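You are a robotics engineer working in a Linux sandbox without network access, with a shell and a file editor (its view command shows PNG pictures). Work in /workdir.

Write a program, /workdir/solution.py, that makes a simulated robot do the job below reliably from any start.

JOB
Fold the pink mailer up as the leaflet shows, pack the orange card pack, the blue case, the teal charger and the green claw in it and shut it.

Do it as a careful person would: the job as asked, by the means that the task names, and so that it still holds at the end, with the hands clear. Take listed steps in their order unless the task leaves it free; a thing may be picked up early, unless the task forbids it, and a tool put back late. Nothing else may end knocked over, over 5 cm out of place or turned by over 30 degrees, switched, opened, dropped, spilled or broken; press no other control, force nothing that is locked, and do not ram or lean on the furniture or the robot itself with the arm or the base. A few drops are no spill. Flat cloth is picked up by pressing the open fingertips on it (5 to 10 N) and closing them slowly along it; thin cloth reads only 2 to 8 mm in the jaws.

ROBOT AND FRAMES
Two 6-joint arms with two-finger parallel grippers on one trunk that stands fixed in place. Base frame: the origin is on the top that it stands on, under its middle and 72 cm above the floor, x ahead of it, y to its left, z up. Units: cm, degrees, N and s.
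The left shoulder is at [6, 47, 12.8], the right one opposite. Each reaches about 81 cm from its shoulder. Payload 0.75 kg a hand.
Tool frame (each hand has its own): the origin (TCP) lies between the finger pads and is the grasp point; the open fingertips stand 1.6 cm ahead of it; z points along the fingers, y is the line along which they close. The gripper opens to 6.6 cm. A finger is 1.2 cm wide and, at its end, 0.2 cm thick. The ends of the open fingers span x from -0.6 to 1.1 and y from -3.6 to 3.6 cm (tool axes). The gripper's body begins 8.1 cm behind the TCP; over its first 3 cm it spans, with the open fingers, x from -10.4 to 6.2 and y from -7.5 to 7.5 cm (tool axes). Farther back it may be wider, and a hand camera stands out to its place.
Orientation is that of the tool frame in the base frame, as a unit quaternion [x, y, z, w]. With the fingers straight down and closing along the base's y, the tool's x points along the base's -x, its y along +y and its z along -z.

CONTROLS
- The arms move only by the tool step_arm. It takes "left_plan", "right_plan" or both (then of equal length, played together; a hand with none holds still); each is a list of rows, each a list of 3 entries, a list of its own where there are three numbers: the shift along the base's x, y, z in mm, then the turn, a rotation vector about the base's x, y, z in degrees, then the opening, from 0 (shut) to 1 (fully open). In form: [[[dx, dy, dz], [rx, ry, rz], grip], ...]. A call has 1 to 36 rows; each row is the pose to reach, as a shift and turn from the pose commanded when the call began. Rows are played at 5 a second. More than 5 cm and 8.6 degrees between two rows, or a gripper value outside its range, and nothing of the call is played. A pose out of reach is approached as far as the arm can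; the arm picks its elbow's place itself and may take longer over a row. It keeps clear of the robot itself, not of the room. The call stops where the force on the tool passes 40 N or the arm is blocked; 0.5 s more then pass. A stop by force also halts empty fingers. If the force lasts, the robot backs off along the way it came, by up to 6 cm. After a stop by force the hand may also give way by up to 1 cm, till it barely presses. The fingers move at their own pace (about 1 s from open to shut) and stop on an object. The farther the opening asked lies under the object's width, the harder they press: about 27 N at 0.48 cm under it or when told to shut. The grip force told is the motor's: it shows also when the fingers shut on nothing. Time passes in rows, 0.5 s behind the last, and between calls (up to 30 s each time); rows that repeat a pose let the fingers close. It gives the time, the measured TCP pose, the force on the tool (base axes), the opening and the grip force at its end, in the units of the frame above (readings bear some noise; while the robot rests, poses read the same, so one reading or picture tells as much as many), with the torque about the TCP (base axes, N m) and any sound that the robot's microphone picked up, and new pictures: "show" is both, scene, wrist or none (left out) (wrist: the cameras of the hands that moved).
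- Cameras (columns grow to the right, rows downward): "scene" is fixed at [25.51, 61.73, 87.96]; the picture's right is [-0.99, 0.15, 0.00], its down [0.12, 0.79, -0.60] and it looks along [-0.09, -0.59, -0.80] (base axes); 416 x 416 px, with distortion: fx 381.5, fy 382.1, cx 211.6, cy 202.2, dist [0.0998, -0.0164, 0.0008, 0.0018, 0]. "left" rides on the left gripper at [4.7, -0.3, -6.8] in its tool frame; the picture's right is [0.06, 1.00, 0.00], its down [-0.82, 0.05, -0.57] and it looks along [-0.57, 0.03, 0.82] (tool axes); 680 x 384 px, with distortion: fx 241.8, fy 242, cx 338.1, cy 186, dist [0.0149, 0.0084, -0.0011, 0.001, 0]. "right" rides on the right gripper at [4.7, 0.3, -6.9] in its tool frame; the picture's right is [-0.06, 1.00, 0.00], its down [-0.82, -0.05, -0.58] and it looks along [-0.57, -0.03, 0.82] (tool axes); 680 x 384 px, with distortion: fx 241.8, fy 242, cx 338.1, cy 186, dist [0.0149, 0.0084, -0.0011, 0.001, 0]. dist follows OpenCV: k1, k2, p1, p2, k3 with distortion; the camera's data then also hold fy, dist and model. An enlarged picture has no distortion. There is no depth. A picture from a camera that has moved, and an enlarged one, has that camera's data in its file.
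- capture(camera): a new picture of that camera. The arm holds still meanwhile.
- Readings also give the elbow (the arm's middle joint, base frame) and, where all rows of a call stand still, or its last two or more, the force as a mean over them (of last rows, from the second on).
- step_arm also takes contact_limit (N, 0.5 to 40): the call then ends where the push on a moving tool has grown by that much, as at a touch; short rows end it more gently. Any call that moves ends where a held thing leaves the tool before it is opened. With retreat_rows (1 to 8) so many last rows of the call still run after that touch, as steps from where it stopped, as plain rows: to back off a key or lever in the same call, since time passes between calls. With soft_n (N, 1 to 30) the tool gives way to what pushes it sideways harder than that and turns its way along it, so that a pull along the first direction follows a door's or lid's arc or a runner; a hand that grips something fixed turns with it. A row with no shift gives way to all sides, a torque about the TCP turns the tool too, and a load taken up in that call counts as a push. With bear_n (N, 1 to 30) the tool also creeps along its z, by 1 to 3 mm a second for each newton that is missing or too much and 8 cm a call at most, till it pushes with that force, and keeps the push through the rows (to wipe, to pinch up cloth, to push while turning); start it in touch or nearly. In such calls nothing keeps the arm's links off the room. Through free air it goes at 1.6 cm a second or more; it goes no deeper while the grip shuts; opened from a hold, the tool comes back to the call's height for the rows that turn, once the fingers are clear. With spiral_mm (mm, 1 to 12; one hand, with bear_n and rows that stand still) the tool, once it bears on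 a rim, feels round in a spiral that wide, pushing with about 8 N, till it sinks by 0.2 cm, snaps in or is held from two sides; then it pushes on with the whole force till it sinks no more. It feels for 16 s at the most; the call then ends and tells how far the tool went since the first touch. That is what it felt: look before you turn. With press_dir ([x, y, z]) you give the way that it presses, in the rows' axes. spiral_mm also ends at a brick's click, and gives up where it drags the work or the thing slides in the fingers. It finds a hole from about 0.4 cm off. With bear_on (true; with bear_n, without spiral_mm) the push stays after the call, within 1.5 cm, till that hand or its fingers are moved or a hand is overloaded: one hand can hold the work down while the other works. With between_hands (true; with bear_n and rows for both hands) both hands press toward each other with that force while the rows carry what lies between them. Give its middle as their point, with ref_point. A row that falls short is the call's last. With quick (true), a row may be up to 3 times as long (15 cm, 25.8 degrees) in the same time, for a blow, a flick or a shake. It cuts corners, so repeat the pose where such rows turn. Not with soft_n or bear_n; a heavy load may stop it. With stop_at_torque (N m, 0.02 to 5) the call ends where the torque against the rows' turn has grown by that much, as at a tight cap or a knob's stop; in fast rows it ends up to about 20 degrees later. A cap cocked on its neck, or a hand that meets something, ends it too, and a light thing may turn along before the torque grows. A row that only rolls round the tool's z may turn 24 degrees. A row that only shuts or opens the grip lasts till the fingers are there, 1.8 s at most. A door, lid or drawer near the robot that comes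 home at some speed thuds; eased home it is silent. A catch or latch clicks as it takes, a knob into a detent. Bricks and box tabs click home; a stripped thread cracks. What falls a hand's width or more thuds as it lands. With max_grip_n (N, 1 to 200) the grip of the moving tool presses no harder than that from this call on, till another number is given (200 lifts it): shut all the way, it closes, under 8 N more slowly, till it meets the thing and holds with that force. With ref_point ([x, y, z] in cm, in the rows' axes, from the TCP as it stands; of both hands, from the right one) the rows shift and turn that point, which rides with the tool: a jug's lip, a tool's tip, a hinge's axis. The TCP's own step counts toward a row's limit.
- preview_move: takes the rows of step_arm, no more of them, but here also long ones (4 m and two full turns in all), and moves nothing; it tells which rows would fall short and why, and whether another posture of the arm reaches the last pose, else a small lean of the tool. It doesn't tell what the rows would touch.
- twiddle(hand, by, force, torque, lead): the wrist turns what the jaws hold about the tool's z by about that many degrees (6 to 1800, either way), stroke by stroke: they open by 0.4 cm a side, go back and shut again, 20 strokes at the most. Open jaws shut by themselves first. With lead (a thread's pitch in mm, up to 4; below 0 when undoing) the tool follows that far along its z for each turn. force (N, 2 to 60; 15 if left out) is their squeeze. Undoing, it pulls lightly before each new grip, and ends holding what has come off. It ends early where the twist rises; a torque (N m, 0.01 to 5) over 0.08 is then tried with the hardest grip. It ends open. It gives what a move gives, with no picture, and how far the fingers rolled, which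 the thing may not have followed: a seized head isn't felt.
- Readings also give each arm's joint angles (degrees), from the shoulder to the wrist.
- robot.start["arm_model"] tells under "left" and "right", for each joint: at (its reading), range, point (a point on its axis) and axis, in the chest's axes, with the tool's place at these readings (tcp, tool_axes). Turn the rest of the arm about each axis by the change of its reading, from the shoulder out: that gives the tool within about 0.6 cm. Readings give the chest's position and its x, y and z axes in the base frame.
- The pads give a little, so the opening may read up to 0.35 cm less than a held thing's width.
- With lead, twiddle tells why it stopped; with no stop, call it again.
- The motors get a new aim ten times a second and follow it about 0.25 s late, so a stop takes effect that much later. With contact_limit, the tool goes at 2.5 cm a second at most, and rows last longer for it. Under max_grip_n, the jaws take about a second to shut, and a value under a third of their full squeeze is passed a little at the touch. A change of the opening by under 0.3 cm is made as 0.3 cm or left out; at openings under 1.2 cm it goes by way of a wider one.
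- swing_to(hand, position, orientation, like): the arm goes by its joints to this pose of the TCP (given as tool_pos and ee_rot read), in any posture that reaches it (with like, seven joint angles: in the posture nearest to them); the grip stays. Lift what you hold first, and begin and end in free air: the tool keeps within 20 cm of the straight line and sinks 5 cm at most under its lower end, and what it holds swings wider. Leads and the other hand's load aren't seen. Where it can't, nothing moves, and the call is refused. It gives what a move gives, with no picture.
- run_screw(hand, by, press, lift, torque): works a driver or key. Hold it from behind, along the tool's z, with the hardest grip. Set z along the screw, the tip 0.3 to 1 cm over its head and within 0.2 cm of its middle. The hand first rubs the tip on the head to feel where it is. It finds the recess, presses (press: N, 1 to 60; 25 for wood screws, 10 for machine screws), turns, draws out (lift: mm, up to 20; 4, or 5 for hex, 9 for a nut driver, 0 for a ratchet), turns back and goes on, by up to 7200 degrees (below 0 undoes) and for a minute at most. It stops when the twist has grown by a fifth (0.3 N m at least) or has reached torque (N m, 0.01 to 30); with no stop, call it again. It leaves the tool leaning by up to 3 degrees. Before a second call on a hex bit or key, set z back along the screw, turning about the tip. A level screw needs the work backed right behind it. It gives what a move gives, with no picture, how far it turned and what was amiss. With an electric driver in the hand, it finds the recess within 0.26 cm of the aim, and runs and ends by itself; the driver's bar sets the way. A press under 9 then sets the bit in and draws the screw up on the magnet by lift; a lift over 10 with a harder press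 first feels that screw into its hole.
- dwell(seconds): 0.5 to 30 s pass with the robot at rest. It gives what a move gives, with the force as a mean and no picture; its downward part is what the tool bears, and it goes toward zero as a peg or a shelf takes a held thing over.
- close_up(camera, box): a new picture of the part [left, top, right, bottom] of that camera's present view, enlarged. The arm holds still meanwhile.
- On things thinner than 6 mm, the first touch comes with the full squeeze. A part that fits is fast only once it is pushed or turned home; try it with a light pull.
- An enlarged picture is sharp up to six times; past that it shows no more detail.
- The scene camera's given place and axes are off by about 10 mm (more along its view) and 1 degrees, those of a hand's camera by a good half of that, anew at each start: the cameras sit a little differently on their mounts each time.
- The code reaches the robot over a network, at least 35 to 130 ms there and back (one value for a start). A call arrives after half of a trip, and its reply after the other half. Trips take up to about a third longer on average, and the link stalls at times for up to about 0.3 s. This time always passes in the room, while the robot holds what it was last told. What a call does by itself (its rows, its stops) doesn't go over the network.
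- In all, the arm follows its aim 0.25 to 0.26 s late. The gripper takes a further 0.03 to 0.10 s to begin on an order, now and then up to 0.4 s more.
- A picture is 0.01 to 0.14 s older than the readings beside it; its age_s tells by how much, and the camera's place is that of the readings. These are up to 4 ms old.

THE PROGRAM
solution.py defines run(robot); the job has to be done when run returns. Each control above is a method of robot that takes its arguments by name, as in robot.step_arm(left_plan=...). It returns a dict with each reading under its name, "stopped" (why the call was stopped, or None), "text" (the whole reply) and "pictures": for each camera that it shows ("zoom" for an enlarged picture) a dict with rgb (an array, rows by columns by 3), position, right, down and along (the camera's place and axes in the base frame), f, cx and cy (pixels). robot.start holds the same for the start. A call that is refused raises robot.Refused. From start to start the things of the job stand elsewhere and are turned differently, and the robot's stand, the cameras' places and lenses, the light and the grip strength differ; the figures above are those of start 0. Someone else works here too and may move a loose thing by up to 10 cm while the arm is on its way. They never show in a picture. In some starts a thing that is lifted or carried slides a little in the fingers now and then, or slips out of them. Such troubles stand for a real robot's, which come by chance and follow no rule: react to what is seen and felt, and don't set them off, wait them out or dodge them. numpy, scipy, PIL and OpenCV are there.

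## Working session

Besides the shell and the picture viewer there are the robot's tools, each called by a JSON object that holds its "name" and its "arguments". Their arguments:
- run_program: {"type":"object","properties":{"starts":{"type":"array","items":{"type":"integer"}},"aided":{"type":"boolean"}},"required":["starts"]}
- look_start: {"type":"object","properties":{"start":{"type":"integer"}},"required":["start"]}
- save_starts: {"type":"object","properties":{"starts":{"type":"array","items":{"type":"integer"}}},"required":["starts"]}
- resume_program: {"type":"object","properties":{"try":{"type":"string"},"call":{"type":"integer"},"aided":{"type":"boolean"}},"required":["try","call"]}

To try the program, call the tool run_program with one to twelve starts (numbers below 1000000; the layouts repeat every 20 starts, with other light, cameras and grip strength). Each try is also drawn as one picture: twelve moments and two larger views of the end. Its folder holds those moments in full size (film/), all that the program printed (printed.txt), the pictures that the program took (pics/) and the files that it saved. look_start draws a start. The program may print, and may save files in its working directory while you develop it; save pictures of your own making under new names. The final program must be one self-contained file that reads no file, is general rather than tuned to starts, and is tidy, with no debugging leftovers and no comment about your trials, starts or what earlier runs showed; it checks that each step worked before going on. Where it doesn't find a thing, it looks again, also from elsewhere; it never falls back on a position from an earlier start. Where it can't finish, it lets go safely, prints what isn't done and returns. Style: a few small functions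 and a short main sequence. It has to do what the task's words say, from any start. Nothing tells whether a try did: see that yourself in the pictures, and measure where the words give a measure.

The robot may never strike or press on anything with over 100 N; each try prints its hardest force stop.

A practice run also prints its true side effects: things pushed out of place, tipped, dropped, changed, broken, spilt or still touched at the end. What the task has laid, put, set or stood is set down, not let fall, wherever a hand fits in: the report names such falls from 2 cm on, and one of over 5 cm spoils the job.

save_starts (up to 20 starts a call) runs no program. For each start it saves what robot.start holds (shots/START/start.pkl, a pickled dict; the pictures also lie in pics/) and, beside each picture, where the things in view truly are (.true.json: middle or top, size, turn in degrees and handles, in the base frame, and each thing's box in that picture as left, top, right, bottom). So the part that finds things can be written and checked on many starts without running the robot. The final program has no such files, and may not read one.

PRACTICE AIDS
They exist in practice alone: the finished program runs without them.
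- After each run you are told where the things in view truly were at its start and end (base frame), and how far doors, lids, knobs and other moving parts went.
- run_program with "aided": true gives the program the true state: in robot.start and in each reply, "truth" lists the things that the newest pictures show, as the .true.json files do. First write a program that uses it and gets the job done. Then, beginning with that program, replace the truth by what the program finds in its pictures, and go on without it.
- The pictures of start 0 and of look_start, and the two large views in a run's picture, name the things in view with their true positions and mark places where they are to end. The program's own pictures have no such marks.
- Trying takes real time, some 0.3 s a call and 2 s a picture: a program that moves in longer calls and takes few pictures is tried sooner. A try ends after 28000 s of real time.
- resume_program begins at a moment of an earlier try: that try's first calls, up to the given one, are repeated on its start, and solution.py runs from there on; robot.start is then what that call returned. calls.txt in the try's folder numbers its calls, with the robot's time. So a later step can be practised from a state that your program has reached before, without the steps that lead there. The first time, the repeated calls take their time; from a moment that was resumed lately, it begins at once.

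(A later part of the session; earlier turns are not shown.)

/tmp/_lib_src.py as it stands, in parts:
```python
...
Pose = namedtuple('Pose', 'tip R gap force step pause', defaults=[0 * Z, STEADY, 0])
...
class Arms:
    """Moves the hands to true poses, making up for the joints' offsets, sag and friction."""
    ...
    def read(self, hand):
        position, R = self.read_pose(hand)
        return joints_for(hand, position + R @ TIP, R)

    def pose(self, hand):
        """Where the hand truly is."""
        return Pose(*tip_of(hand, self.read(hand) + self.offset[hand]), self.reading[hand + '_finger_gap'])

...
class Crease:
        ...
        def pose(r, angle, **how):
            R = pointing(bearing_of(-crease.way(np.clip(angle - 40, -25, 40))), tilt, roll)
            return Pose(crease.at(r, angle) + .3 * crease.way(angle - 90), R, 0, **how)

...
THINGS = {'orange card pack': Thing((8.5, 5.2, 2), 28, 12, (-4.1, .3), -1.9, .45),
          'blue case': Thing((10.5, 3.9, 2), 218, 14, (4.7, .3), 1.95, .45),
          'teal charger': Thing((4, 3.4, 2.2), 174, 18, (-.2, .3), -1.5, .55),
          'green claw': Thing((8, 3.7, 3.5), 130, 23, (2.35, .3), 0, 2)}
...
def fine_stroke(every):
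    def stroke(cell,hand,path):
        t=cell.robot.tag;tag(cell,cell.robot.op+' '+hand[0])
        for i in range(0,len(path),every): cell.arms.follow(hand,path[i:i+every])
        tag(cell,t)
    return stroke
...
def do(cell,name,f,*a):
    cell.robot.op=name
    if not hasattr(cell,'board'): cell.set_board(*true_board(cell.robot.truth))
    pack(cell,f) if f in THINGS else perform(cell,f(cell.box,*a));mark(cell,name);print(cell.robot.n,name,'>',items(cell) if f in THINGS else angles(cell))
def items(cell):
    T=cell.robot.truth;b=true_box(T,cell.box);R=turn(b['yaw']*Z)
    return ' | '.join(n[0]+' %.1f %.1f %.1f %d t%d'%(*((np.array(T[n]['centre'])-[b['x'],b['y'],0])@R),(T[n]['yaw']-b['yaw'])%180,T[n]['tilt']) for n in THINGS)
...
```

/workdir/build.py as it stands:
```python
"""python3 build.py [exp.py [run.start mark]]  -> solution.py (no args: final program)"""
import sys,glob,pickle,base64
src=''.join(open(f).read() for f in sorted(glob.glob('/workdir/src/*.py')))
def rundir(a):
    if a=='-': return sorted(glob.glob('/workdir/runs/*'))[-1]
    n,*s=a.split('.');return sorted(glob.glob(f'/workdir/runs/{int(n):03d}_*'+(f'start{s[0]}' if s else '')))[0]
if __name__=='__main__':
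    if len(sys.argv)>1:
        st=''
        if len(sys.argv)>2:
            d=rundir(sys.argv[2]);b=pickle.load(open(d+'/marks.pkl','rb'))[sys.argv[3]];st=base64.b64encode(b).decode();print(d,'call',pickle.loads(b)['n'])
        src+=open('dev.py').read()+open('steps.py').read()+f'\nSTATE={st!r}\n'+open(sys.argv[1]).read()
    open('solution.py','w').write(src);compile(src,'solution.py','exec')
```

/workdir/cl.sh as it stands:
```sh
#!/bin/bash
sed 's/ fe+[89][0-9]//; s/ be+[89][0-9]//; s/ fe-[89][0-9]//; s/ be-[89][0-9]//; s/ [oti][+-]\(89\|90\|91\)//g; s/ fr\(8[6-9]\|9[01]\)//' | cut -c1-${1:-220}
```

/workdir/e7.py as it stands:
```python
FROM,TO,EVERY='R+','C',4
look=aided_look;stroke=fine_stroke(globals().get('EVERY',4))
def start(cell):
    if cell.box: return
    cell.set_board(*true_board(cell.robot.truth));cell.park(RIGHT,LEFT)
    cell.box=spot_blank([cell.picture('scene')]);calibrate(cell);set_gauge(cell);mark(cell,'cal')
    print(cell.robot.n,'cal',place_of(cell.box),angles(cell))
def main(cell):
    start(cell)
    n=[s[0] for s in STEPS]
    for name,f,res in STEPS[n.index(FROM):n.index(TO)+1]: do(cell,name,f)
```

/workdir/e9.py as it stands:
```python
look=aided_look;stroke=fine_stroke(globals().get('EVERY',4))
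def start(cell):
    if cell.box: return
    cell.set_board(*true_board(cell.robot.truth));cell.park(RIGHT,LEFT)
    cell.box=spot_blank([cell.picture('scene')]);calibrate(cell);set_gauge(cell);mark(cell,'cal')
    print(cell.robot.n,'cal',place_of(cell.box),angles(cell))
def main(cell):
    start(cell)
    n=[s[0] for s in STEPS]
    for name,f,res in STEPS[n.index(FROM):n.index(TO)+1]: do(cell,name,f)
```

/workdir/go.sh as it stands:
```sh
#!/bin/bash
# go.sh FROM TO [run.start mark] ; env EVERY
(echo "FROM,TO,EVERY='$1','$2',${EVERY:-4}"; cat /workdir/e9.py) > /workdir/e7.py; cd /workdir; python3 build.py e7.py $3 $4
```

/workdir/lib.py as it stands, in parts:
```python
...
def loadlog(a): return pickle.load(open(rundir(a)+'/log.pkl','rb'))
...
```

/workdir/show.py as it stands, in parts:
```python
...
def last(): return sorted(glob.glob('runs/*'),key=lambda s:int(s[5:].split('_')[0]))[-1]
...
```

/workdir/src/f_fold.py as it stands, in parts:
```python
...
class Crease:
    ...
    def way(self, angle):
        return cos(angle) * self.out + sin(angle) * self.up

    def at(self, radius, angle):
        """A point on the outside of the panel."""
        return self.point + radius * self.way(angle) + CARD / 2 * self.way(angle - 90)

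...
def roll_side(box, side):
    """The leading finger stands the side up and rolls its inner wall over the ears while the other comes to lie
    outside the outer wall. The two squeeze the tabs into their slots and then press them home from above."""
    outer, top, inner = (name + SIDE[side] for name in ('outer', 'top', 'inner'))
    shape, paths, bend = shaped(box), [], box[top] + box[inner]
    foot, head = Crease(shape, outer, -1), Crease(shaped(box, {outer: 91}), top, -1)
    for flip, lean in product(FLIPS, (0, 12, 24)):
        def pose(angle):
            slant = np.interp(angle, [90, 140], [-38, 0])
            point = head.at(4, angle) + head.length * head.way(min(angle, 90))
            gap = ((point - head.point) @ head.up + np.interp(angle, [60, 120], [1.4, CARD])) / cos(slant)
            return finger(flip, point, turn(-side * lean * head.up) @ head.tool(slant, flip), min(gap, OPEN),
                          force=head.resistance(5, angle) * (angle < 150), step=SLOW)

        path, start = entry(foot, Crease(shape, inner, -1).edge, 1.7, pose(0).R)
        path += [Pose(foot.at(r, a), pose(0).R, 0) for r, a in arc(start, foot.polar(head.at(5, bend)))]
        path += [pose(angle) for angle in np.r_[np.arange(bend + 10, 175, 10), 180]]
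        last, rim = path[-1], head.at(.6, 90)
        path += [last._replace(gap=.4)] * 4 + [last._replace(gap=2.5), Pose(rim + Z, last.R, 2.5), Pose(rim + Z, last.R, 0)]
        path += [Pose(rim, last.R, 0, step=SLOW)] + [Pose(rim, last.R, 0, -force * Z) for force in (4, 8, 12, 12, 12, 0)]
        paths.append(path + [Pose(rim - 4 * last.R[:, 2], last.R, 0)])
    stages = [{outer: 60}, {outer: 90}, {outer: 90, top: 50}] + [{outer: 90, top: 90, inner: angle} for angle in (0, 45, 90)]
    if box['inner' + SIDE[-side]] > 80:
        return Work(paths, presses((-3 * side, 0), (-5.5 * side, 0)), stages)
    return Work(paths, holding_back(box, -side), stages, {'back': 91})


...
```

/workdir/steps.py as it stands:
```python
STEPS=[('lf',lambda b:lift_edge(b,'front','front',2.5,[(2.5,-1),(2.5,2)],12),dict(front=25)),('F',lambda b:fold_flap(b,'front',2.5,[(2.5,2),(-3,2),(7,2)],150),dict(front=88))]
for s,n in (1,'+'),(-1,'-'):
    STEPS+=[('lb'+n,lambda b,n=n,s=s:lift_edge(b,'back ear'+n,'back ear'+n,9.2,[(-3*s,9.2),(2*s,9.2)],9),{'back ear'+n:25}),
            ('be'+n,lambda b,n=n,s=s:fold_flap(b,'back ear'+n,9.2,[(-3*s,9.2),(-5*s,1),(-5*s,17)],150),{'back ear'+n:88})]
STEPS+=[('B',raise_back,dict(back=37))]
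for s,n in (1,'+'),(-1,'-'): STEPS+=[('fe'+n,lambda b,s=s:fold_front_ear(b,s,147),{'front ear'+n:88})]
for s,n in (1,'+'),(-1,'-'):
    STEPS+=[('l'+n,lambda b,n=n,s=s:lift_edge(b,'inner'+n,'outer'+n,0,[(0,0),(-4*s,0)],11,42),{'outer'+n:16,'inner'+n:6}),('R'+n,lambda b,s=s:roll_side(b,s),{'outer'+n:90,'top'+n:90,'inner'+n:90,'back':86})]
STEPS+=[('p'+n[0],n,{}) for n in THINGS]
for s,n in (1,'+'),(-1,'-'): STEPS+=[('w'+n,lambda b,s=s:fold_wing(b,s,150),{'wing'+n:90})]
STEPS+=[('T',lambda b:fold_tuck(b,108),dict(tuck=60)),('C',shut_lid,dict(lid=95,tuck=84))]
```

View /workdir/runs/034_start10/film.png

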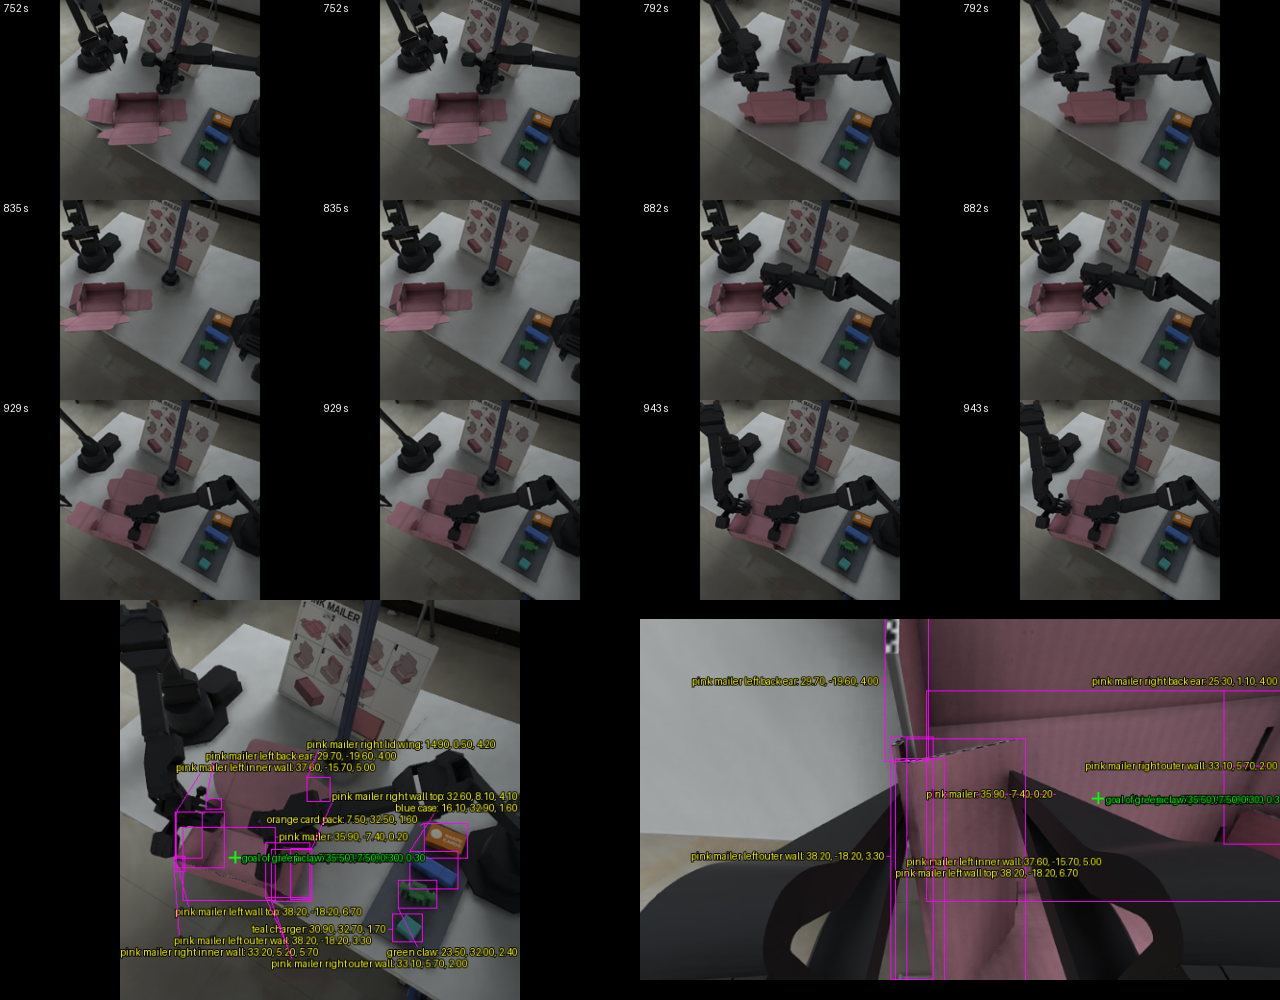

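```bash
cd /workdir && python3 sh.py 33 rt2a 366 388 | cut -c1-200; echo; python3 sh.py 34 rt2a 420 432 | cut -c1-220; python3 - <<'E'
exec(open('lib.py').read())
for r,ns in (('33',range(376,384)),('34',(372,373,374))):
    for e in loadlog(r):
        if e['n'] in ns: print(r,e['n'],e['clock'],e['right_finger_gap'],e['right_grasp_force'],e['aim']['right'][1])
E
```

```text
366   |r 27.73 -1.07 0.96 e 0.01 0.09 0.05 F 2 2 6 g0.0 fr88 ba90 i+6 fe-88 be-89 M23.1 -5.6 303
367 R+ r  |r 21.53 -1.22 3.12 e -0.07 -0.06 -0.04 F 1 -2 -9 g0.0 ba90 o+24 i+7 fe-88 be-90 M23.1 -5.6 303
368 R+ r  |r 19.24 -1.09 7.46 e 0.10 0.07 -0.18 F 1 -1 -10 g0.0 ba90 o+39 t+5 i+11 fe-88 be-90 M23.1 -5.6 303
369 R+ r  |r 15.22 -1.06 10.44 e 0.21 0.10 -0.13 F 2 0 -8 g0.0 o+59 t+6 i+12 fe+89 fe-88 be-90 M23.1 -5.6 303
370 R+ r  |r 10.10 -1.02 11.33 e 0.07 0.14 -0.10 F 2 -3 -7 g0.0 o+86 t+6 i+12 fe+89 fe-88 be-90 M23.1 -5.6 303
371 R+ r  |r 10.06 -0.24 9.60 e -0.12 0.04 0.12 F 2 1 9 g4.3 o+90 t+14 i+19 fe+90 be+90 fe-88 be-90 M22.9 -5.6 302
372 R+ r  |r 9.44 0.06 8.11 e -0.20 -0.03 0.05 F 2 2 7 g6.0 o+90 t+32 i+22 fe+90 be+90 fe-88 be-91 M22.7 -5.6 302
373 R+ r  |r 8.84 0.25 6.45 e -0.13 -0.07 -0.09 F 1 -3 4 g6.6 o+90 t+53 i+21 fe+90 be+90 fe-88 be-91 M22.7 -5.6 301
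374 R+ r  |r 8.54 0.33 4.89 e -0.03 0.03 -0.07 F 1 2 6 g6.6 o+90 t+74 i+21 fe+90 be+90 fe-88 be-91 M22.7 -5.6 301
375 R+ r  |r 8.69 -0.04 4.15 e 0.03 -0.01 -0.14 F -1 1 -4 g5.7 o+87 t+93 i+22 fe+90 be+90 fe-88 be-91 M22.7 -5.6 301
376 R+ r  |r 8.84 -0.32 3.80 e -0.01 0.04 0.01 F 4 -9 2 g4.4 o+88 t+96 i+35 fe+90 be+90 fe-88 be-91 M22.7 -5.6 301
377 R+ r  |r 9.32 -0.49 3.23 e -0.02 0.01 0.08 F 4 -8 3 g3.3 o+89 t+98 i+52 fe+90 be+90 fe-88 be-91 M22.7 -5.6 301
378 R+ r  |r 9.57 -0.43 2.97 e -0.35 0.31 0.40 F -6 1 14 g2.2 o+89 t+98 i+63 fe+90 be+90 fe-88 be-91 M22.8 -5.6 302
379 R+ r  |r 9.86 -0.42 3.05 e -0.52 0.31 0.61 F -8 7 6 g1.5 o+89 t+78 i+92 fe+90 be+90 fe-88 be-91 M22.8 -5.6 302
380 R+ r  |r 10.26 -0.44 3.02 e -0.21 0.35 0.58 F -6 7 4 g0.8 o+90 t+71 i+110 fe+90 be+90 fe-88 be-91 M22.8 -5.5 302
381 R+ r  |r 10.33 -0.58 2.91 e -0.14 0.20 0.47 F -5 5 1 g2.5 o+90 t+78 i+102 fe+90 be+90 fe-88 be-91 M22.8 -5.5 302
382 R+ r  |r 10.34 -4.04 9.66 e -0.05 -0.00 -0.08 F -0 1 -9 g2.5 o+90 t+78 i+101 fe+90 fe-88 be-91 M22.8 -5.5 302
383   |r 10.18 -3.73 9.84 e -0.15 0.03 0.09 F -1 2 -7 g2.5 o+90 t+78 i+101 fe+90 be+90 fe-88 be-90 M22.6 -5.7 302
385   |r 10.11 -3.67 9.99 e -0.23 0.09 0.24 F -1 3 -6 g2.5 fr88 ba84 o+90 t+78 i+101 fe+90 be+90 M22.6 -5.7 302
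386   |r 11.21 -3.86 22.02 e -0.03 0.08 -0.15 F -1 1 -8 g6.6 o+90 t+78 i+101 fe+90 be+90 fe-88 M22.6 -5.7 302

422   |r -38.00 6.64 23.22 e 0.17 -0.05 -0.23 F -2 -9 2 g6.6 fr89 ba42 o+49 t+54 i+42 fe+89 be+88 M30.1 -8.3 463
423   |r -38.11 6.73 23.21 e 0.06 0.04 -0.24 F -1 -7 2 g6.6 fr89 ba42 o+49 t+54 i+42 fe+89 be+88 M30.1 -8.3 463
424   |r -37.95 11.02 23.20 e 0.07 0.13 -0.25 F -0 -5 1 g6.6 fr88 ba20 o+34 t+74 i+46 fe+89 be+88 be-90 M35.6 -7.6 461
425   |r -27.50 3.77 1.24 e -0.13 -0.06 0.21 F -0 0 4 g0.0 ba20 o+35 t+74 i+46 fe+89 be+89 t-2 i-8 M35.7 -7.6 461
426 R- r  |r -18.72 4.09 7.54 e -0.03 -0.04 -0.20 F -1 -0 -8 g0.0 ba19 o+37 t+74 i+46 be+92 o-38 t-7 i-13 be-90 M35.7 -7.6 461 tilt2
427 R- r  |r -9.51 4.36 11.44 e -0.09 -0.09 0.05 F -6 10 -1 g0.0 o+37 t+74 i+46 be+92 o-88 t-8 i-14 fe-89 be-90 M35.7 -7.6 461 tilt2
428 R- r  |r -8.95 4.71 7.62 e 0.07 -0.16 -0.05 F -1 -3 6 g6.2 o+35 t+74 i+46 be+90 o-90 t-37 i-23 fe-90 be-92 M35.7 -7.6 461
429 R- r  |r -8.20 4.70 4.57 e -0.15 -0.22 0.01 F -3 -3 9 g6.6 o+35 t+74 i+47 be+90 o-90 t-59 i-36 fe-90 be-94 M35.7 -7.6 461
430 R- r stopped in row 8 (right hand): the held thing left the tool; the comma |r -8.94 4.67 3.74 e -0.51 -0.26 0.06 F -2 2 -2 g4.2 o+35 t+74 i+47 be+90 o-86 t-40 i-95 fe-89 be-87 M35.9 -7.4 462
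33 376 784.5 4.42 0.7 4.344173095895144
33 377 785.7 3.3 0.4 3.3014618421401525
33 378 786.6 2.24 9.6 2.0461752456113667
33 379 787.6 1.54 26.9 0.4
33 380 788.5 0.84 23.0 0.4
33 381 789.7 2.52 0.0 2.5
33 382 791.7 2.52 0.2 2.5
33 383 795.0 2.52 0.0 2.5
34 372 784.3 2.21 8.9 2.0461752456113667
34 373 785.6 1.76 25.0 0.4
34 374 788.6 0.0 25.9 0.0
```

```bash
cd /workdir && python3 - <<'E'
import re
p='src/f_fold.py';s=open(p).read()
s=s.replace("""            slant = np.interp(angle, [90, 140], [-38, 0])
            point = head.at(4, angle) + head.length * head.way(min(angle, 90))""","""            slant = np.interp(angle, [90, 150, 165, 180], [-38, 6, 6, 0])
            point = head.at(np.interp(angle, [100, 140], [4, 5.1]), angle) + head.length * head.way(min(angle, 90))""")
s=s.replace("""        path += [last._replace(gap=.4)] * 4 + [last._replace(gap=2.5), Pose(rim + Z, last.R, 2.5), Pose(rim + Z, last.R, 0)]
""","""        path += [last._replace(gap=0), last._replace(gap=0, pause=5), last._replace(gap=1.3), last._replace(gap=1.3, pause=1)]
        path += [last._replace(gap=2.5), Pose(rim + Z, last.R, 2.5), Pose(rim + Z, last.R, 0)]
""")
open(p,'w').write(s)
E
cat > e8.py <<'E'
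look=aided_look;stroke=fine_stroke(2)
def main(cell):
    print(cell.robot.preview_move(right_plan=[[[0,0,0],[0,0,0],1]])['text'][:400])
    print(cell.robot.preview_move(right_plan=[[[2000,0,0],[0,0,0],1]])['text'][:400])
    n=[s[0] for s in STEPS]
    for name,f,res in STEPS[n.index('R+'):n.index('R+')+1]: do(cell,name,f)
E
python3 build.py e8.py 31.10 l+
```

```text
/workdir/runs/031_start10 call 362
```

{"name": "resume_program", "arguments": {"try": "031_start10", "call": 362, "aided": true}}

```text
start 10: the program ran to its end; ended at 753 s after 2 calls; force stops 0; side effects: none; picture: runs/035_start10/film.png
truly, at the start (base frame, cm): pink mailer middle [20.0, -2.3, 0.2], turned 107.0 degrees; orange card pack middle [7.5, 32.5, 1.6], turned 94.0 degrees; pink mailer inside top [19.6, -2.4, 0.3], turned 107.0 degrees; blue case middle [16.1, 32.9, 1.6], turned 84.0 degrees; teal charger middle [30.9, 32.7, 1.7], turned 170.0 degrees; green claw middle [23.5, 32.0, 2.4], turned 98.0 degrees; small work board middle [19.0, 32.5, 0.3], turned 90.0 degrees; pink mailer left inner wall middle [26.0, -22.3, 0.2], turned to 0.0 degrees (shut 90.0, open 0.0); pink mailer left wall top middle [25.0, -19.0, 0.2], turned to 0.0 degrees (shut 90.0, open 0.0); pink mailer right inner wall middle [13.9, 17.7, 0.2], turned to 0.0 degrees (shut 90.0, open 0.0); pink mailer left outer wall middle [24.0, -15.7, 0.2], turned to 0.0 degrees (shut 90.0, open 0.0); pink mailer right front ear middle [25.3, 13.4, 0.2], turned to -0.0 degrees (shut 90.0, open 0.0); pink mailer left front ear middle [33.1, -12.4, 0.2], turned to -0.0 degrees (shut 90.0, open 0.0); pink mailer right wall top middle [14.9, 14.4, 0.2], turned to 0.0 degrees (shut 90.0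, open 0.0); pink mailer left back ear middle [14.6, -18.0, 0.2], turned to 0.0 degrees (shut 90.0, open 0.0); pink mailer right outer wall middle [15.9, 11.1, 0.2], turned to 0.0 degrees (shut 90.0, open 0.0)
truly, at the end (base frame, cm): pink mailer middle [23.0, -5.6, 0.2], turned -57.0 degrees; orange card pack middle [7.5, 32.5, 1.6], turned 94.0 degrees; pink mailer inside top [23.4, -5.4, 0.3], turned -57.0 degrees; blue case middle [16.1, 32.9, 1.6], turned 84.0 degrees; teal charger middle [30.9, 32.7, 1.7], turned 170.0 degrees; green claw middle [23.5, 32.0, 2.4], turned 98.0 degrees; pink mailer left lid wing middle [29.9, 13.2, 9.1], turned to -0.2 degrees (shut 90.0, open 0.0); pink mailer left back ear middle [22.6, 7.6, 4.3], turned to 72.9 degrees (shut 90.0, open 0.0); pink mailer right front ear middle [25.6, -16.5, 3.3], turned to 89.2 degrees (shut 90.0, open 0.0); pink mailer front wall middle [17.4, -9.3, 3.3], turned to 88.1 degrees (shut 90.0, open 0.0); pink mailer left front ear middle [14.1, 1.2, 3.3], turned to 87.7 degrees (shut 90.0, open 0.0); pink mailer lid middle [36.4, 3.0, 9.0], turned to -0.0 degrees (shut 90.0, open 0.0); pink mailer left outer wall middle [15.4, 6.1, 0.2], turned to 0.4 degrees (shut 90.0, open 0.0); pink mailer tuck flap middle [42.0, 6.7, 15.4], turned to -0.0 degrees (shut 90.0, open 0.0); pink mailer left wall top middle [13.5, 9.0, 0.2], turned to -0.1 degrees (shut 90.0, open 0.0); pink mailer back wall middle [30.5, -0.8, 2.3], turned to 43.6 degrees (shut 90.0, open 0.0)
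truly, parts that move: pink mailer left inner wall turns from 90 (shut) to 0 (open) degrees: 0 at the start, 0 to 0 on the way, 0 at the end; pink mailer left wall top turns from 90 (shut) to 0 (open) degrees: 0 at the start, -0.1 to 0 on the way, -0.1 at the end; pink mailer right inner wall turns from 90 (shut) to 0 (open) degrees: 0 at the start, 0 to 0 on the way, 0 at the end; pink mailer left outer wall turns from 90 (shut) to 0 (open) degrees: 0 at the start, 0 to 0.4 on the way, 0.4 at the end; pink mailer right front ear turns from 90 (shut) to 0 (open) degrees: -0 at the start, -0 to 89.2 on the way, 89.2 at the end; pink mailer left front ear turns from 90 (shut) to 0 (open) degrees: -0 at the start, -0 to 87.7 on the way, 87.7 at the end; pink mailer right wall top turns from 90 (shut) to 0 (open) degrees: 0 at the start, 0 to 0 on the way, 0 at the end; pink mailer left back ear turns from 90 (shut) to 0 (open) degrees: 0 at the start, 0 to 72.9 on the way, 72.9 at the end
every row is in reach
_answer:53 < call:67 < call:1336 < main:1432 < run:1364 Refused('2000 is not a number from -1500 to 1500')
```

```bash
cd /workdir; python3 sh.py - rt2a 376 402 | ./cl.sh
```

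```text
(no output)
```

```bash
cd /workdir && EVERY=2 ./go.sh R+ R+ 31.10 l+
```

```text
/workdir/runs/031_start10 call 362
```

{"name": "resume_program", "arguments": {"try": "031_start10", "call": 362, "aided": true}}

```text
start 10: the program ran to its end; ended at 815 s after 36 calls; force stops 0; side effects: none; picture: runs/036_start10/film.png
truly, at the start (base frame, cm): pink mailer middle [20.0, -2.3, 0.2], turned 107.0 degrees; orange card pack middle [7.5, 32.5, 1.6], turned 94.0 degrees; pink mailer inside top [19.6, -2.4, 0.3], turned 107.0 degrees; blue case middle [16.1, 32.9, 1.6], turned 84.0 degrees; teal charger middle [30.9, 32.7, 1.7], turned 170.0 degrees; green claw middle [23.5, 32.0, 2.4], turned 98.0 degrees; small work board middle [19.0, 32.5, 0.3], turned 90.0 degrees; pink mailer left inner wall middle [26.0, -22.3, 0.2], turned to 0.0 degrees (shut 90.0, open 0.0); pink mailer left wall top middle [25.0, -19.0, 0.2], turned to 0.0 degrees (shut 90.0, open 0.0); pink mailer right inner wall middle [13.9, 17.7, 0.2], turned to 0.0 degrees (shut 90.0, open 0.0); pink mailer left outer wall middle [24.0, -15.7, 0.2], turned to 0.0 degrees (shut 90.0, open 0.0); pink mailer right front ear middle [25.3, 13.4, 0.2], turned to -0.0 degrees (shut 90.0, open 0.0); pink mailer left front ear middle [33.1, -12.4, 0.2], turned to -0.0 degrees (shut 90.0, open 0.0); pink mailer right wall top middle [14.9, 14.4, 0.2], turned to 0.0 degrees (shut 90.0, open 0.0); pink mailer left back ear middle [14.6, -18.0, 0.2], turned to 0.0 degrees (shut 90.0, open 0.0); pink mailer right outer wall middle [15.9, 11.1, 0.2], turned to 0.0 degrees (shut 90.0, open 0.0)
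truly, at the end (base frame, cm): pink mailer middle [22.8, -5.5, 0.2], turned -58.0 degrees; orange card pack middle [7.5, 32.5, 1.6], turned 94.0 degrees; pink mailer inside top [23.2, -5.3, 0.3], turned -58.0 degrees; blue case middle [16.1, 32.9, 1.6], turned 84.0 degrees; teal charger middle [30.9, 32.7, 1.7], turned 170.0 degrees; green claw middle [23.5, 32.0, 2.4], turned 98.0 degrees; pink mailer tuck flap middle [28.2, -2.2, 22.2], turned to -0.0 degrees (shut 90.0, open 0.0); pink mailer right lid wing middle [34.7, -12.3, 13.1], turned to 0.7 degrees (shut 90.0, open 0.0); pink mailer left lid wing middle [21.9, 8.1, 13.1], turned to -0.2 degrees (shut 90.0, open 0.0); pink mailer right wall top middle [28.4, -14.4, 6.5], turned to 86.8 degrees (shut 90.0, open 0.0); pink mailer lid middle [28.3, -2.1, 12.9], turned to -0.0 degrees (shut 90.0, open 0.0); pink mailer right front ear middle [25.2, -16.4, 3.3], turned to 89.6 degrees (shut 90.0, open 0.0); pink mailer right inner wall middle [28.2, -14.1, 3.4], turned to 92.6 degrees (shut 90.0, open 0.0); pink mailer right outer wall middle [28.6, -14.7, 3.3], turned to 89.6 degrees (shut 90.0, open 0.0); pink mailer left front ear middle [14.0, 1.5, 3.3], turned to 87.7 degrees (shut 90.0, open 0.0); pink mailer front wall middle [17.1, -9.1, 3.3], turned to 88.1 degrees (shut 90.0, open 0.0)
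truly, parts that move: pink mailer left inner wall turns from 90 (shut) to 0 (open) degrees: 0 at the start, 0 to 0.1 on the way, 0.1 at the end; pink mailer left wall top turns from 90 (shut) to 0 (open) degrees: 0 at the start, -0.1 to 0 on the way, -0.1 at the end; pink mailer right inner wall turns from 90 (shut) to 0 (open) degrees: 0 at the start, 0 to 106.8 on the way, 92.6 at the end; pink mailer left outer wall turns from 90 (shut) to 0 (open) degrees: 0 at the start, 0 to 0.5 on the way, 0.4 at the end; pink mailer right front ear turns from 90 (shut) to 0 (open) degrees: -0 at the start, -0 to 90 on the way, 89.6 at the end; pink mailer left front ear turns from 90 (shut) to 0 (open) degrees: -0 at the start, -0 to 87.7 on the way, 87.7 at the end; pink mailer right wall top turns from 90 (shut) to 0 (open) degrees: 0 at the start, 0 to 98.1 on the way, 86.8 at the end; pink mailer left back ear turns from 90 (shut) to 0 (open) degrees: 0 at the start, 0 to 91.3 on the way, 89.9 at the end
398 R+ > front:88 back:91 outer+:90 top+:87 inner+:93 front ear+:90 back ear+:90 front ear-:88 back ear-:90 x:23 y:-6 yaw:302
```

```bash
cd /workdir; python3 sh.py - rt2a 375 402 | ./cl.sh
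```

```text
375 R+ r  |r 8.59 -0.08 4.06 e 0.03 -0.08 -0.12 F -1 3 -4 g5.8 o+87 t+94 i+21 M22.7 -5.6 301
376 R+ r  |r 8.57 -0.39 3.19 e 0.02 -0.06 -0.07 F 5 -9 2 g5.0 o+88 t+98 i+34 M22.7 -5.6 301
377 R+ r  |r 9.17 -0.53 2.36 e 0.11 0.03 0.01 F 6 -9 2 g4.0 t+98 i+53 M22.7 -5.6 301
378 R+ r  |r 9.43 -0.48 2.22 e -0.38 0.30 0.63 F -8 2 12 g2.5 t+94 i+67 M22.8 -5.6 302
379 R+ r  |r 10.26 -0.43 2.20 e -0.23 0.35 0.87 F -5 6 8 g0.8 t+73 i+107 M22.8 -5.5 302
380 R+ r  |r 10.25 -0.44 2.20 e -0.24 0.34 0.87 F -6 6 7 g0.8 t+73 i+107 M22.8 -5.5 302
381 R+ r  |r 10.25 -0.43 2.20 e -0.24 0.35 0.87 F -5 6 6 g0.8 t+73 i+107 M22.8 -5.5 302
382 R+ r  |r 10.25 -0.43 2.20 e -0.24 0.35 0.87 F -5 6 5 g0.8 t+73 i+107 M22.8 -5.5 302
383 R+ r  |r 10.26 -0.44 2.20 e -0.23 0.34 0.87 F -5 6 4 g0.8 t+73 i+107 M22.8 -5.5 302
384 R+ r  |r 10.25 -0.44 2.20 e -0.23 0.34 0.87 F -4 6 4 g0.8 t+73 i+107 M22.8 -5.5 302
385 R+ r  |r 10.32 -0.54 2.16 e -0.17 0.24 0.83 F -1 1 1 g1.3 t+76 i+103 M22.8 -5.5 302
386 R+ r  |r 10.32 -0.56 2.14 e -0.16 0.22 0.81 F -1 2 3 g1.3 t+77 i+102 M22.8 -5.5 302
387 R+ r  |r 10.39 -0.59 2.13 e -0.10 0.19 0.79 F 1 2 1 g2.5 t+77 i+102 M22.8 -5.5 302
388 R+ r  |r 9.84 -0.83 7.64 e -0.22 -0.04 0.06 F -3 4 -5 g0.0 t+77 i+102 M22.8 -5.5 302
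389 R+ r  |r 9.79 -0.67 6.80 e -0.27 0.11 0.22 F -6 4 16 g0.0 t+82 i+97 M22.8 -5.5 302 heard: click, click
390 R+ r  |r 9.79 -0.73 6.75 e -0.27 0.06 0.17 F -5 7 17 g0.0 t+85 i+94 M22.8 -5.5 302
391 R+ r  |r 9.82 -0.77 6.72 e -0.24 0.02 0.14 F -6 9 17 g0.0 t+86 i+93 M22.8 -5.5 302
392 R+ r  |r 9.96 -2.42 10.15 e -0.07 -0.01 -0.09 F 1 1 -8 g0.0 t+87 i+93 M22.8 -5.5 302
393   |r 9.89 -2.38 10.31 e -0.13 0.04 0.07 F -1 2 -6 g0.0 t+87 i+93 M22.8 -5.5 302
395   |r 9.86 -2.32 10.47 e -0.16 0.09 0.24 F -2 3 -5 g0.0 ba91 t+87 i+93 M22.8 -5.5 302
396   |r 11.27 -3.83 22.07 e 0.04 0.14 -0.11 F -1 1 -8 g6.6 t+87 i+93 M22.8 -5.5 302
```

```bash
cd /workdir; python3 - <<'E'
exec(open('lib.py').read())
e=[e for e in loadlog('36') if e['n']==389][0];print([k for k in e if k not in('truth',)]);print({k:v for k,v in e.items() if 'click' in str(v) and k!='text'})
E
sed -i 's/last._replace(gap=0, pause=5)/last._replace(gap=0, pause=3)/' src/f_fold.py; EVERY=4 ./go.sh l- C 36.10 R+
```

```text
['stopped', 'text', 'clock', 'left_tool_pos', 'left_ee_rot', 'left_wrist_force', 'left_ft_torque', 'left_finger_gap', 'left_grasp_force', 'left_joint angles', 'left_elbow', 'right_tool_pos', 'right_ee_rot', 'right_wrist_force', 'right_ft_torque', 'right_finger_gap', 'right_grasp_force', 'right_joint angles', 'right_elbow', "right joints allow a turn about the tool's z of", 'chest position', 'chest axes', 'heard', 'call', 'n', 'tag', 'pictures', 'aim', 'offset', 'box', 'mounts']
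{'heard': 'click, click'}
/workdir/runs/036_start10 call 398
```

{"name": "resume_program", "arguments": {"try": "036_start10", "call": 398, "aided": true}}

```text
start 10: the program ran to its end; ended at 1053 s after 97 calls; force stops 1, the hardest at 58 N; side effects: odds case is still touched; picture: runs/037_start10/film.png
truly, at the start (base frame, cm): pink mailer middle [20.0, -2.3, 0.2], turned 107.0 degrees; orange card pack middle [7.5, 32.5, 1.6], turned 94.0 degrees; pink mailer inside top [19.6, -2.4, 0.3], turned 107.0 degrees; blue case middle [16.1, 32.9, 1.6], turned 84.0 degrees; teal charger middle [30.9, 32.7, 1.7], turned 170.0 degrees; green claw middle [23.5, 32.0, 2.4], turned 98.0 degrees; small work board middle [19.0, 32.5, 0.3], turned 90.0 degrees; pink mailer left inner wall middle [26.0, -22.3, 0.2], turned to 0.0 degrees (shut 90.0, open 0.0); pink mailer left wall top middle [25.0, -19.0, 0.2], turned to 0.0 degrees (shut 90.0, open 0.0); pink mailer right inner wall middle [13.9, 17.7, 0.2], turned to 0.0 degrees (shut 90.0, open 0.0); pink mailer left outer wall middle [24.0, -15.7, 0.2], turned to 0.0 degrees (shut 90.0, open 0.0); pink mailer right front ear middle [25.3, 13.4, 0.2], turned to -0.0 degrees (shut 90.0, open 0.0); pink mailer left front ear middle [33.1, -12.4, 0.2], turned to -0.0 degrees (shut 90.0, open 0.0); pink mailer right wall top middle [14.9, 14.4, 0.2], turned to 0.0 degrees (shut 90.0, open 0.0); pink mailer left back ear middle [14.6, -18.0, 0.2], turned to 0.0 degrees (shut 90.0, open 0.0); pink mailer right outer wall middle [15.9, 11.1, 0.2], turned to 0.0 degrees (shut 90.0, open 0.0)
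truly, at the end (base frame, cm): pink mailer middle [20.3, 1.1, 0.2], turned 115.0 degrees; orange card pack middle [22.6, -3.7, 1.3], turned -155.0 degrees; pink mailer inside top [19.9, 0.9, 0.3], turned 115.0 degrees; blue case middle [13.6, 31.1, 1.6], turned 83.0 degrees; teal charger middle [30.9, 32.7, 1.7], turned 170.0 degrees; green claw middle [23.5, 32.0, 2.3], turned 98.0 degrees; small work board middle [19.0, 32.5, 0.3], turned 90.0 degrees; pink mailer right front ear middle [19.1, 12.1, 3.1], turned to 89.6 degrees (shut 90.0, open 0.0); pink mailer right outer wall middle [15.7, 10.9, 3.3], turned to 89.6 degrees (shut 90.0, open 0.0); pink mailer right wall top middle [15.9, 10.6, 6.5], turned to 86.7 degrees (shut 90.0, open 0.0); pink mailer right inner wall middle [16.0, 10.3, 3.4], turned to 92.7 degrees (shut 90.0, open 0.0); pink mailer right lid wing middle [9.1, 9.2, 13.1], turned to 0.6 degrees (shut 90.0, open 0.0); pink mailer front wall middle [26.2, 3.8, 3.3], turned to 91.2 degrees (shut 90.0, open 0.0); pink mailer back wall middle [14.2, -1.7, 3.3], turned to 89.6 degrees (shut 90.0, open 0.0); pink mailer lid middle [14.1, -1.8, 13.0], turned to 0.1 degrees (shut 90.0, open 0.0); pink mailer tuck flap middle [14.1, -1.8, 22.2], turned to -0.0 degrees (shut 90.0, open 0.0)
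truly, parts that move: pink mailer left inner wall turns from 90 (shut) to 0 (open) degrees: 0 at the start, 0 to 110.7 on the way, 109 at the end; pink mailer left wall top turns from 90 (shut) to 0 (open) degrees: 0 at the start, -0.1 to 99 on the way, 69.4 at the end; pink mailer right inner wall turns from 90 (shut) to 0 (open) degrees: 0 at the start, 0 to 106.8 on the way, 92.7 at the end; pink mailer left outer wall turns from 90 (shut) to 0 (open) degrees: 0 at the start, 0 to 90.3 on the way, 89.9 at the end; pink mailer right front ear turns from 90 (shut) to 0 (open) degrees: -0 at the start, -0 to 90 on the way, 89.6 at the end; pink mailer left front ear turns from 90 (shut) to 0 (open) degrees: -0 at the start, -0 to 90 on the way, 89.6 at the end; pink mailer right wall top turns from 90 (shut) to 0 (open) degrees: 0 at the start, 0 to 98.1 on the way, 86.7 at the end; pink mailer left back ear turns from 90 (shut) to 0 (open) degrees: 0 at the start, 0 to 91.3 on the way, 89.6 at the end
426 l- > front:91 back:90 outer+:90 top+:87 inner+:93 front ear+:90 back ear+:90 outer-:16 top-:2 inner-:5 front ear-:88 back ear-:90 x:22 y:-6 yaw:263
462 R- > outer-:90 top-:69 inner-:109 front ear-:90 x:20 y:-10 yaw:114
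490 po > o -5.3 -0.1 1.3 90 t0 | b 30.6 -9.6 1.6 149 t0 | t 24.2 -23.0 1.7 55 t0 | g 26.7 -16.0 2.4 163 t0
play:341 < move:357 < follow:373 < stroke:1388 < pick_up:1293 Failed('stopped in row 14 (left hand): the force on the tool passed its limit at 58 N (the readings are from after the stop); the commanded pose is now the measured one')
```

```bash
cd /workdir; python3 sh.py 37 rt2a 447 459 | ./cl.sh; python3 - <<'E'
exec(open('lib.py').read())
for e in loadlog('37'):
    if e['n']>=463:
        T={t['name']:t for t in e.get('truth',[])}
        A=Arms.__new__(Arms);A.reading=e;A.offset=e['offset']
        print(e['n'],e['call'][:4],e['tag'],e.get('clock'),*([A.pose('left').tip.round(1),e['left_finger_gap']] if 'left_tool_pos' in e else []),*[n[0]+str(T[n]['centre'])+str(T[n]['yaw']) for n in list(THINGS)[:2] if n in T])
E
```

```text
447 R- r  |r -9.57 -0.95 2.17 e 0.16 -0.07 0.59 F 6 -6 8 g2.4 t+87 i+93 t-93 i-70 M20.2 -10.4 114
448 R- r  |r -10.19 -1.07 2.13 e 0.10 -0.19 0.80 F 4 -5 10 g0.8 t+87 i+93 t-69 i-111 M20.2 -10.4 114
449 R- r  |r -10.19 -1.08 2.13 e 0.10 -0.19 0.80 F 4 -5 11 g0.8 t+87 i+93 t-69 i-111 M20.2 -10.4 114
450 R- r  |r -10.28 -1.04 2.13 e 0.11 -0.20 0.79 F 4 -5 10 g0.8 t+87 i+93 t-70 i-111 M20.2 -10.3 114
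451 R- r  |r -10.28 -1.04 2.13 e 0.11 -0.20 0.79 F 4 -3 10 g0.8 t+87 i+93 t-70 i-110 M20.2 -10.3 114
452 R- r  |r -10.21 -1.15 2.06 e 0.18 -0.31 0.73 F 3 -6 2 g1.3 t+87 i+93 t-69 i-110 M20.2 -10.3 114
453 R- r  |r -10.22 -1.13 2.04 e 0.17 -0.29 0.71 F 3 -4 2 g1.3 t+87 i+93 t-69 i-110 M20.2 -10.3 114
454 R- r  |r -9.76 -0.78 7.74 e 0.20 0.06 0.16 F -1 0 -8 g0.0 t+87 i+93 t-69 i-109 M20.2 -10.3 114
455 R- r  |r -9.78 -0.84 6.66 e 0.18 -0.00 0.08 F 4 -6 26 g0.0 t+87 i+93 t-69 i-109 M20.2 -10.3 114
456 R- r  |r -9.74 -0.81 10.54 e 0.15 0.03 -0.04 F 1 -1 -8 g0.0 t+87 i+93 t-69 i-109 M20.2 -10.3 114
457   |r -9.68 -0.84 10.66 e 0.21 0.00 0.08 F 1 -1 -7 g0.0 t+87 i+93 t-69 i-109 M20.2 -10.3 114
459   |r -9.65 -0.96 10.81 e 0.24 -0.12 0.23 F 1 -2 -5 g0.0 t-69 i-109 M20.2 -10.3 114
463 step  981.4 [17.2  1.8 22.4] 6.61 o[7.5, 32.5, 1.6]94.0 b[16.1, 32.9, 1.6]84.0
464 step  984.7 [11.  41.5 19.1] 6.61 o[7.5, 32.5, 1.6]94.0 b[16.1, 32.9, 1.6]84.0
465 capt  None o[7.5, 32.5, 1.6]94.0 b[16.1, 32.9, 1.6]84.0
466 step  987.9 [32.1 47.  23.5] 6.61 o[7.5, 32.5, 1.6]94.0 b[16.1, 32.9, 1.6]84.0
467 step  993.2 [32.3 47.1 23.5] 6.61 o[7.5, 32.5, 1.6]94.0 b[16.1, 32.9, 1.6]84.0
468 step  997.0 [32.3 47.1 23.5] 6.61 o[7.5, 32.5, 1.6]94.0 b[16.1, 32.9, 1.6]84.0
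469 step  1000.0 [32.4 47.1 23.5] 6.61 o[7.5, 32.5, 1.6]94.0 b[16.1, 32.9, 1.6]84.0
470 step  1003.3 [32.4 47.1 23.5] 6.61 o[7.5, 32.5, 1.6]94.0 b[16.1, 32.9, 1.6]84.0
471 clos  None o[7.5, 32.5, 1.6]94.0 b[16.1, 32.9, 1.6]84.0
472 step  1007.1 [32.4 47.2 23.5] 6.61 o[7.5, 32.5, 1.6]94.0 b[16.1, 32.9, 1.6]84.0
473 step  1009.9 [16.4 13.3 22.3] 6.61 o[7.5, 32.5, 1.6]94.0 b[16.1, 32.9, 1.6]84.0
474 capt  None o[7.5, 32.5, 1.6]94.0 b[16.1, 32.9, 1.6]84.0
475 capt  None o[7.5, 32.5, 1.6]94.0 b[16.1, 32.9, 1.6]84.0
476 step  1012.4 [ 7.8 32.2 10. ] 6.61 o[7.5, 32.5, 1.6]94.0 b[16.1, 32.9, 1.6]84.0
477 capt  None o[7.5, 32.5, 1.6]94.0 b[16.1, 32.9, 1.6]84.0
478 step po l 1016.1 [ 7.4 33.   1. ] 6.61 o[7.5, 32.5, 1.6]94.0 b[16.1, 32.9, 1.6]84.0
479 step po l 1018.5 [ 7.4 33.   1. ] 5.1 o[7.5, 32.5, 1.6]94.0 b[16.1, 32.9, 1.6]84.0
480 step po l 1020.4 [ 7.4 32.6  4. ] 5.1 o[7.5, 32.1, 4.6]94.0 b[16.1, 32.9, 1.6]84.0
481 step  1021.8 [ 7.4 32.7  8.1] 5.1 o[7.4, 32.2, 8.7]94.0 b[16.1, 32.9, 1.6]84.0
482 step  1026.1 [21.3 -2.   9.7] 5.1 o[21.8, -2.1, 10.4]-155.0 b[16.1, 32.9, 1.6]84.0
483 step po l 1029.9 [21.4 -2.1  0.5] 6.05 o[21.9, -2.2, 1.3]-155.0 b[16.1, 32.9, 1.6]84.0
484 step po l 1032.3 [21.6 -2.1  3.6] 6.05 o[21.9, -2.2, 1.3]-155.0 b[16.1, 32.9, 1.6]84.0
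485 step po l 1037.0 [20.8 -1.   1.4] 0.0 o[22.6, -3.7, 1.3]-155.0 b[16.1, 32.9, 1.6]84.0
486 step po l 1040.6 [20.   0.7 10.2] 0.0 o[22.6, -3.7, 1.3]-155.0 b[16.1, 32.9, 1.6]84.0
487 clos  None o[22.6, -3.7, 1.3]-155.0 b[16.1, 32.9, 1.6]84.0
488 step  1044.0 [16.5 12.9 22.2] 6.61 o[22.6, -3.7, 1.3]-155.0 b[16.1, 32.9, 1.6]84.0
489 capt  None o[22.6, -3.7, 1.3]-155.0 b[16.1, 32.9, 1.6]84.0
490 capt  None o[22.6, -3.7, 1.3]-155.0 b[16.1, 32.9, 1.6]84.0
491 step  1046.7 [11.1 41.8 19.2] 6.61 o[22.6, -3.7, 1.3]-155.0 b[16.1, 32.9, 1.6]84.0
492 capt  None o[22.6, -3.7, 1.3]-155.0 b[16.1, 32.9, 1.6]84.0
493 step  1049.4 [16.2 33.1 10. ] 6.61 o[22.6, -3.7, 1.3]-155.0 b[16.1, 32.9, 1.6]84.0
494 capt  None o[22.6, -3.7, 1.3]-155.0 b[16.1, 32.9, 1.6]84.0
495 step pb l 1053.0 [16.1 32.7  2.6] 6.02 o[22.6, -3.7, 1.3]-155.0 b[13.6, 31.1, 1.6]83.0
```

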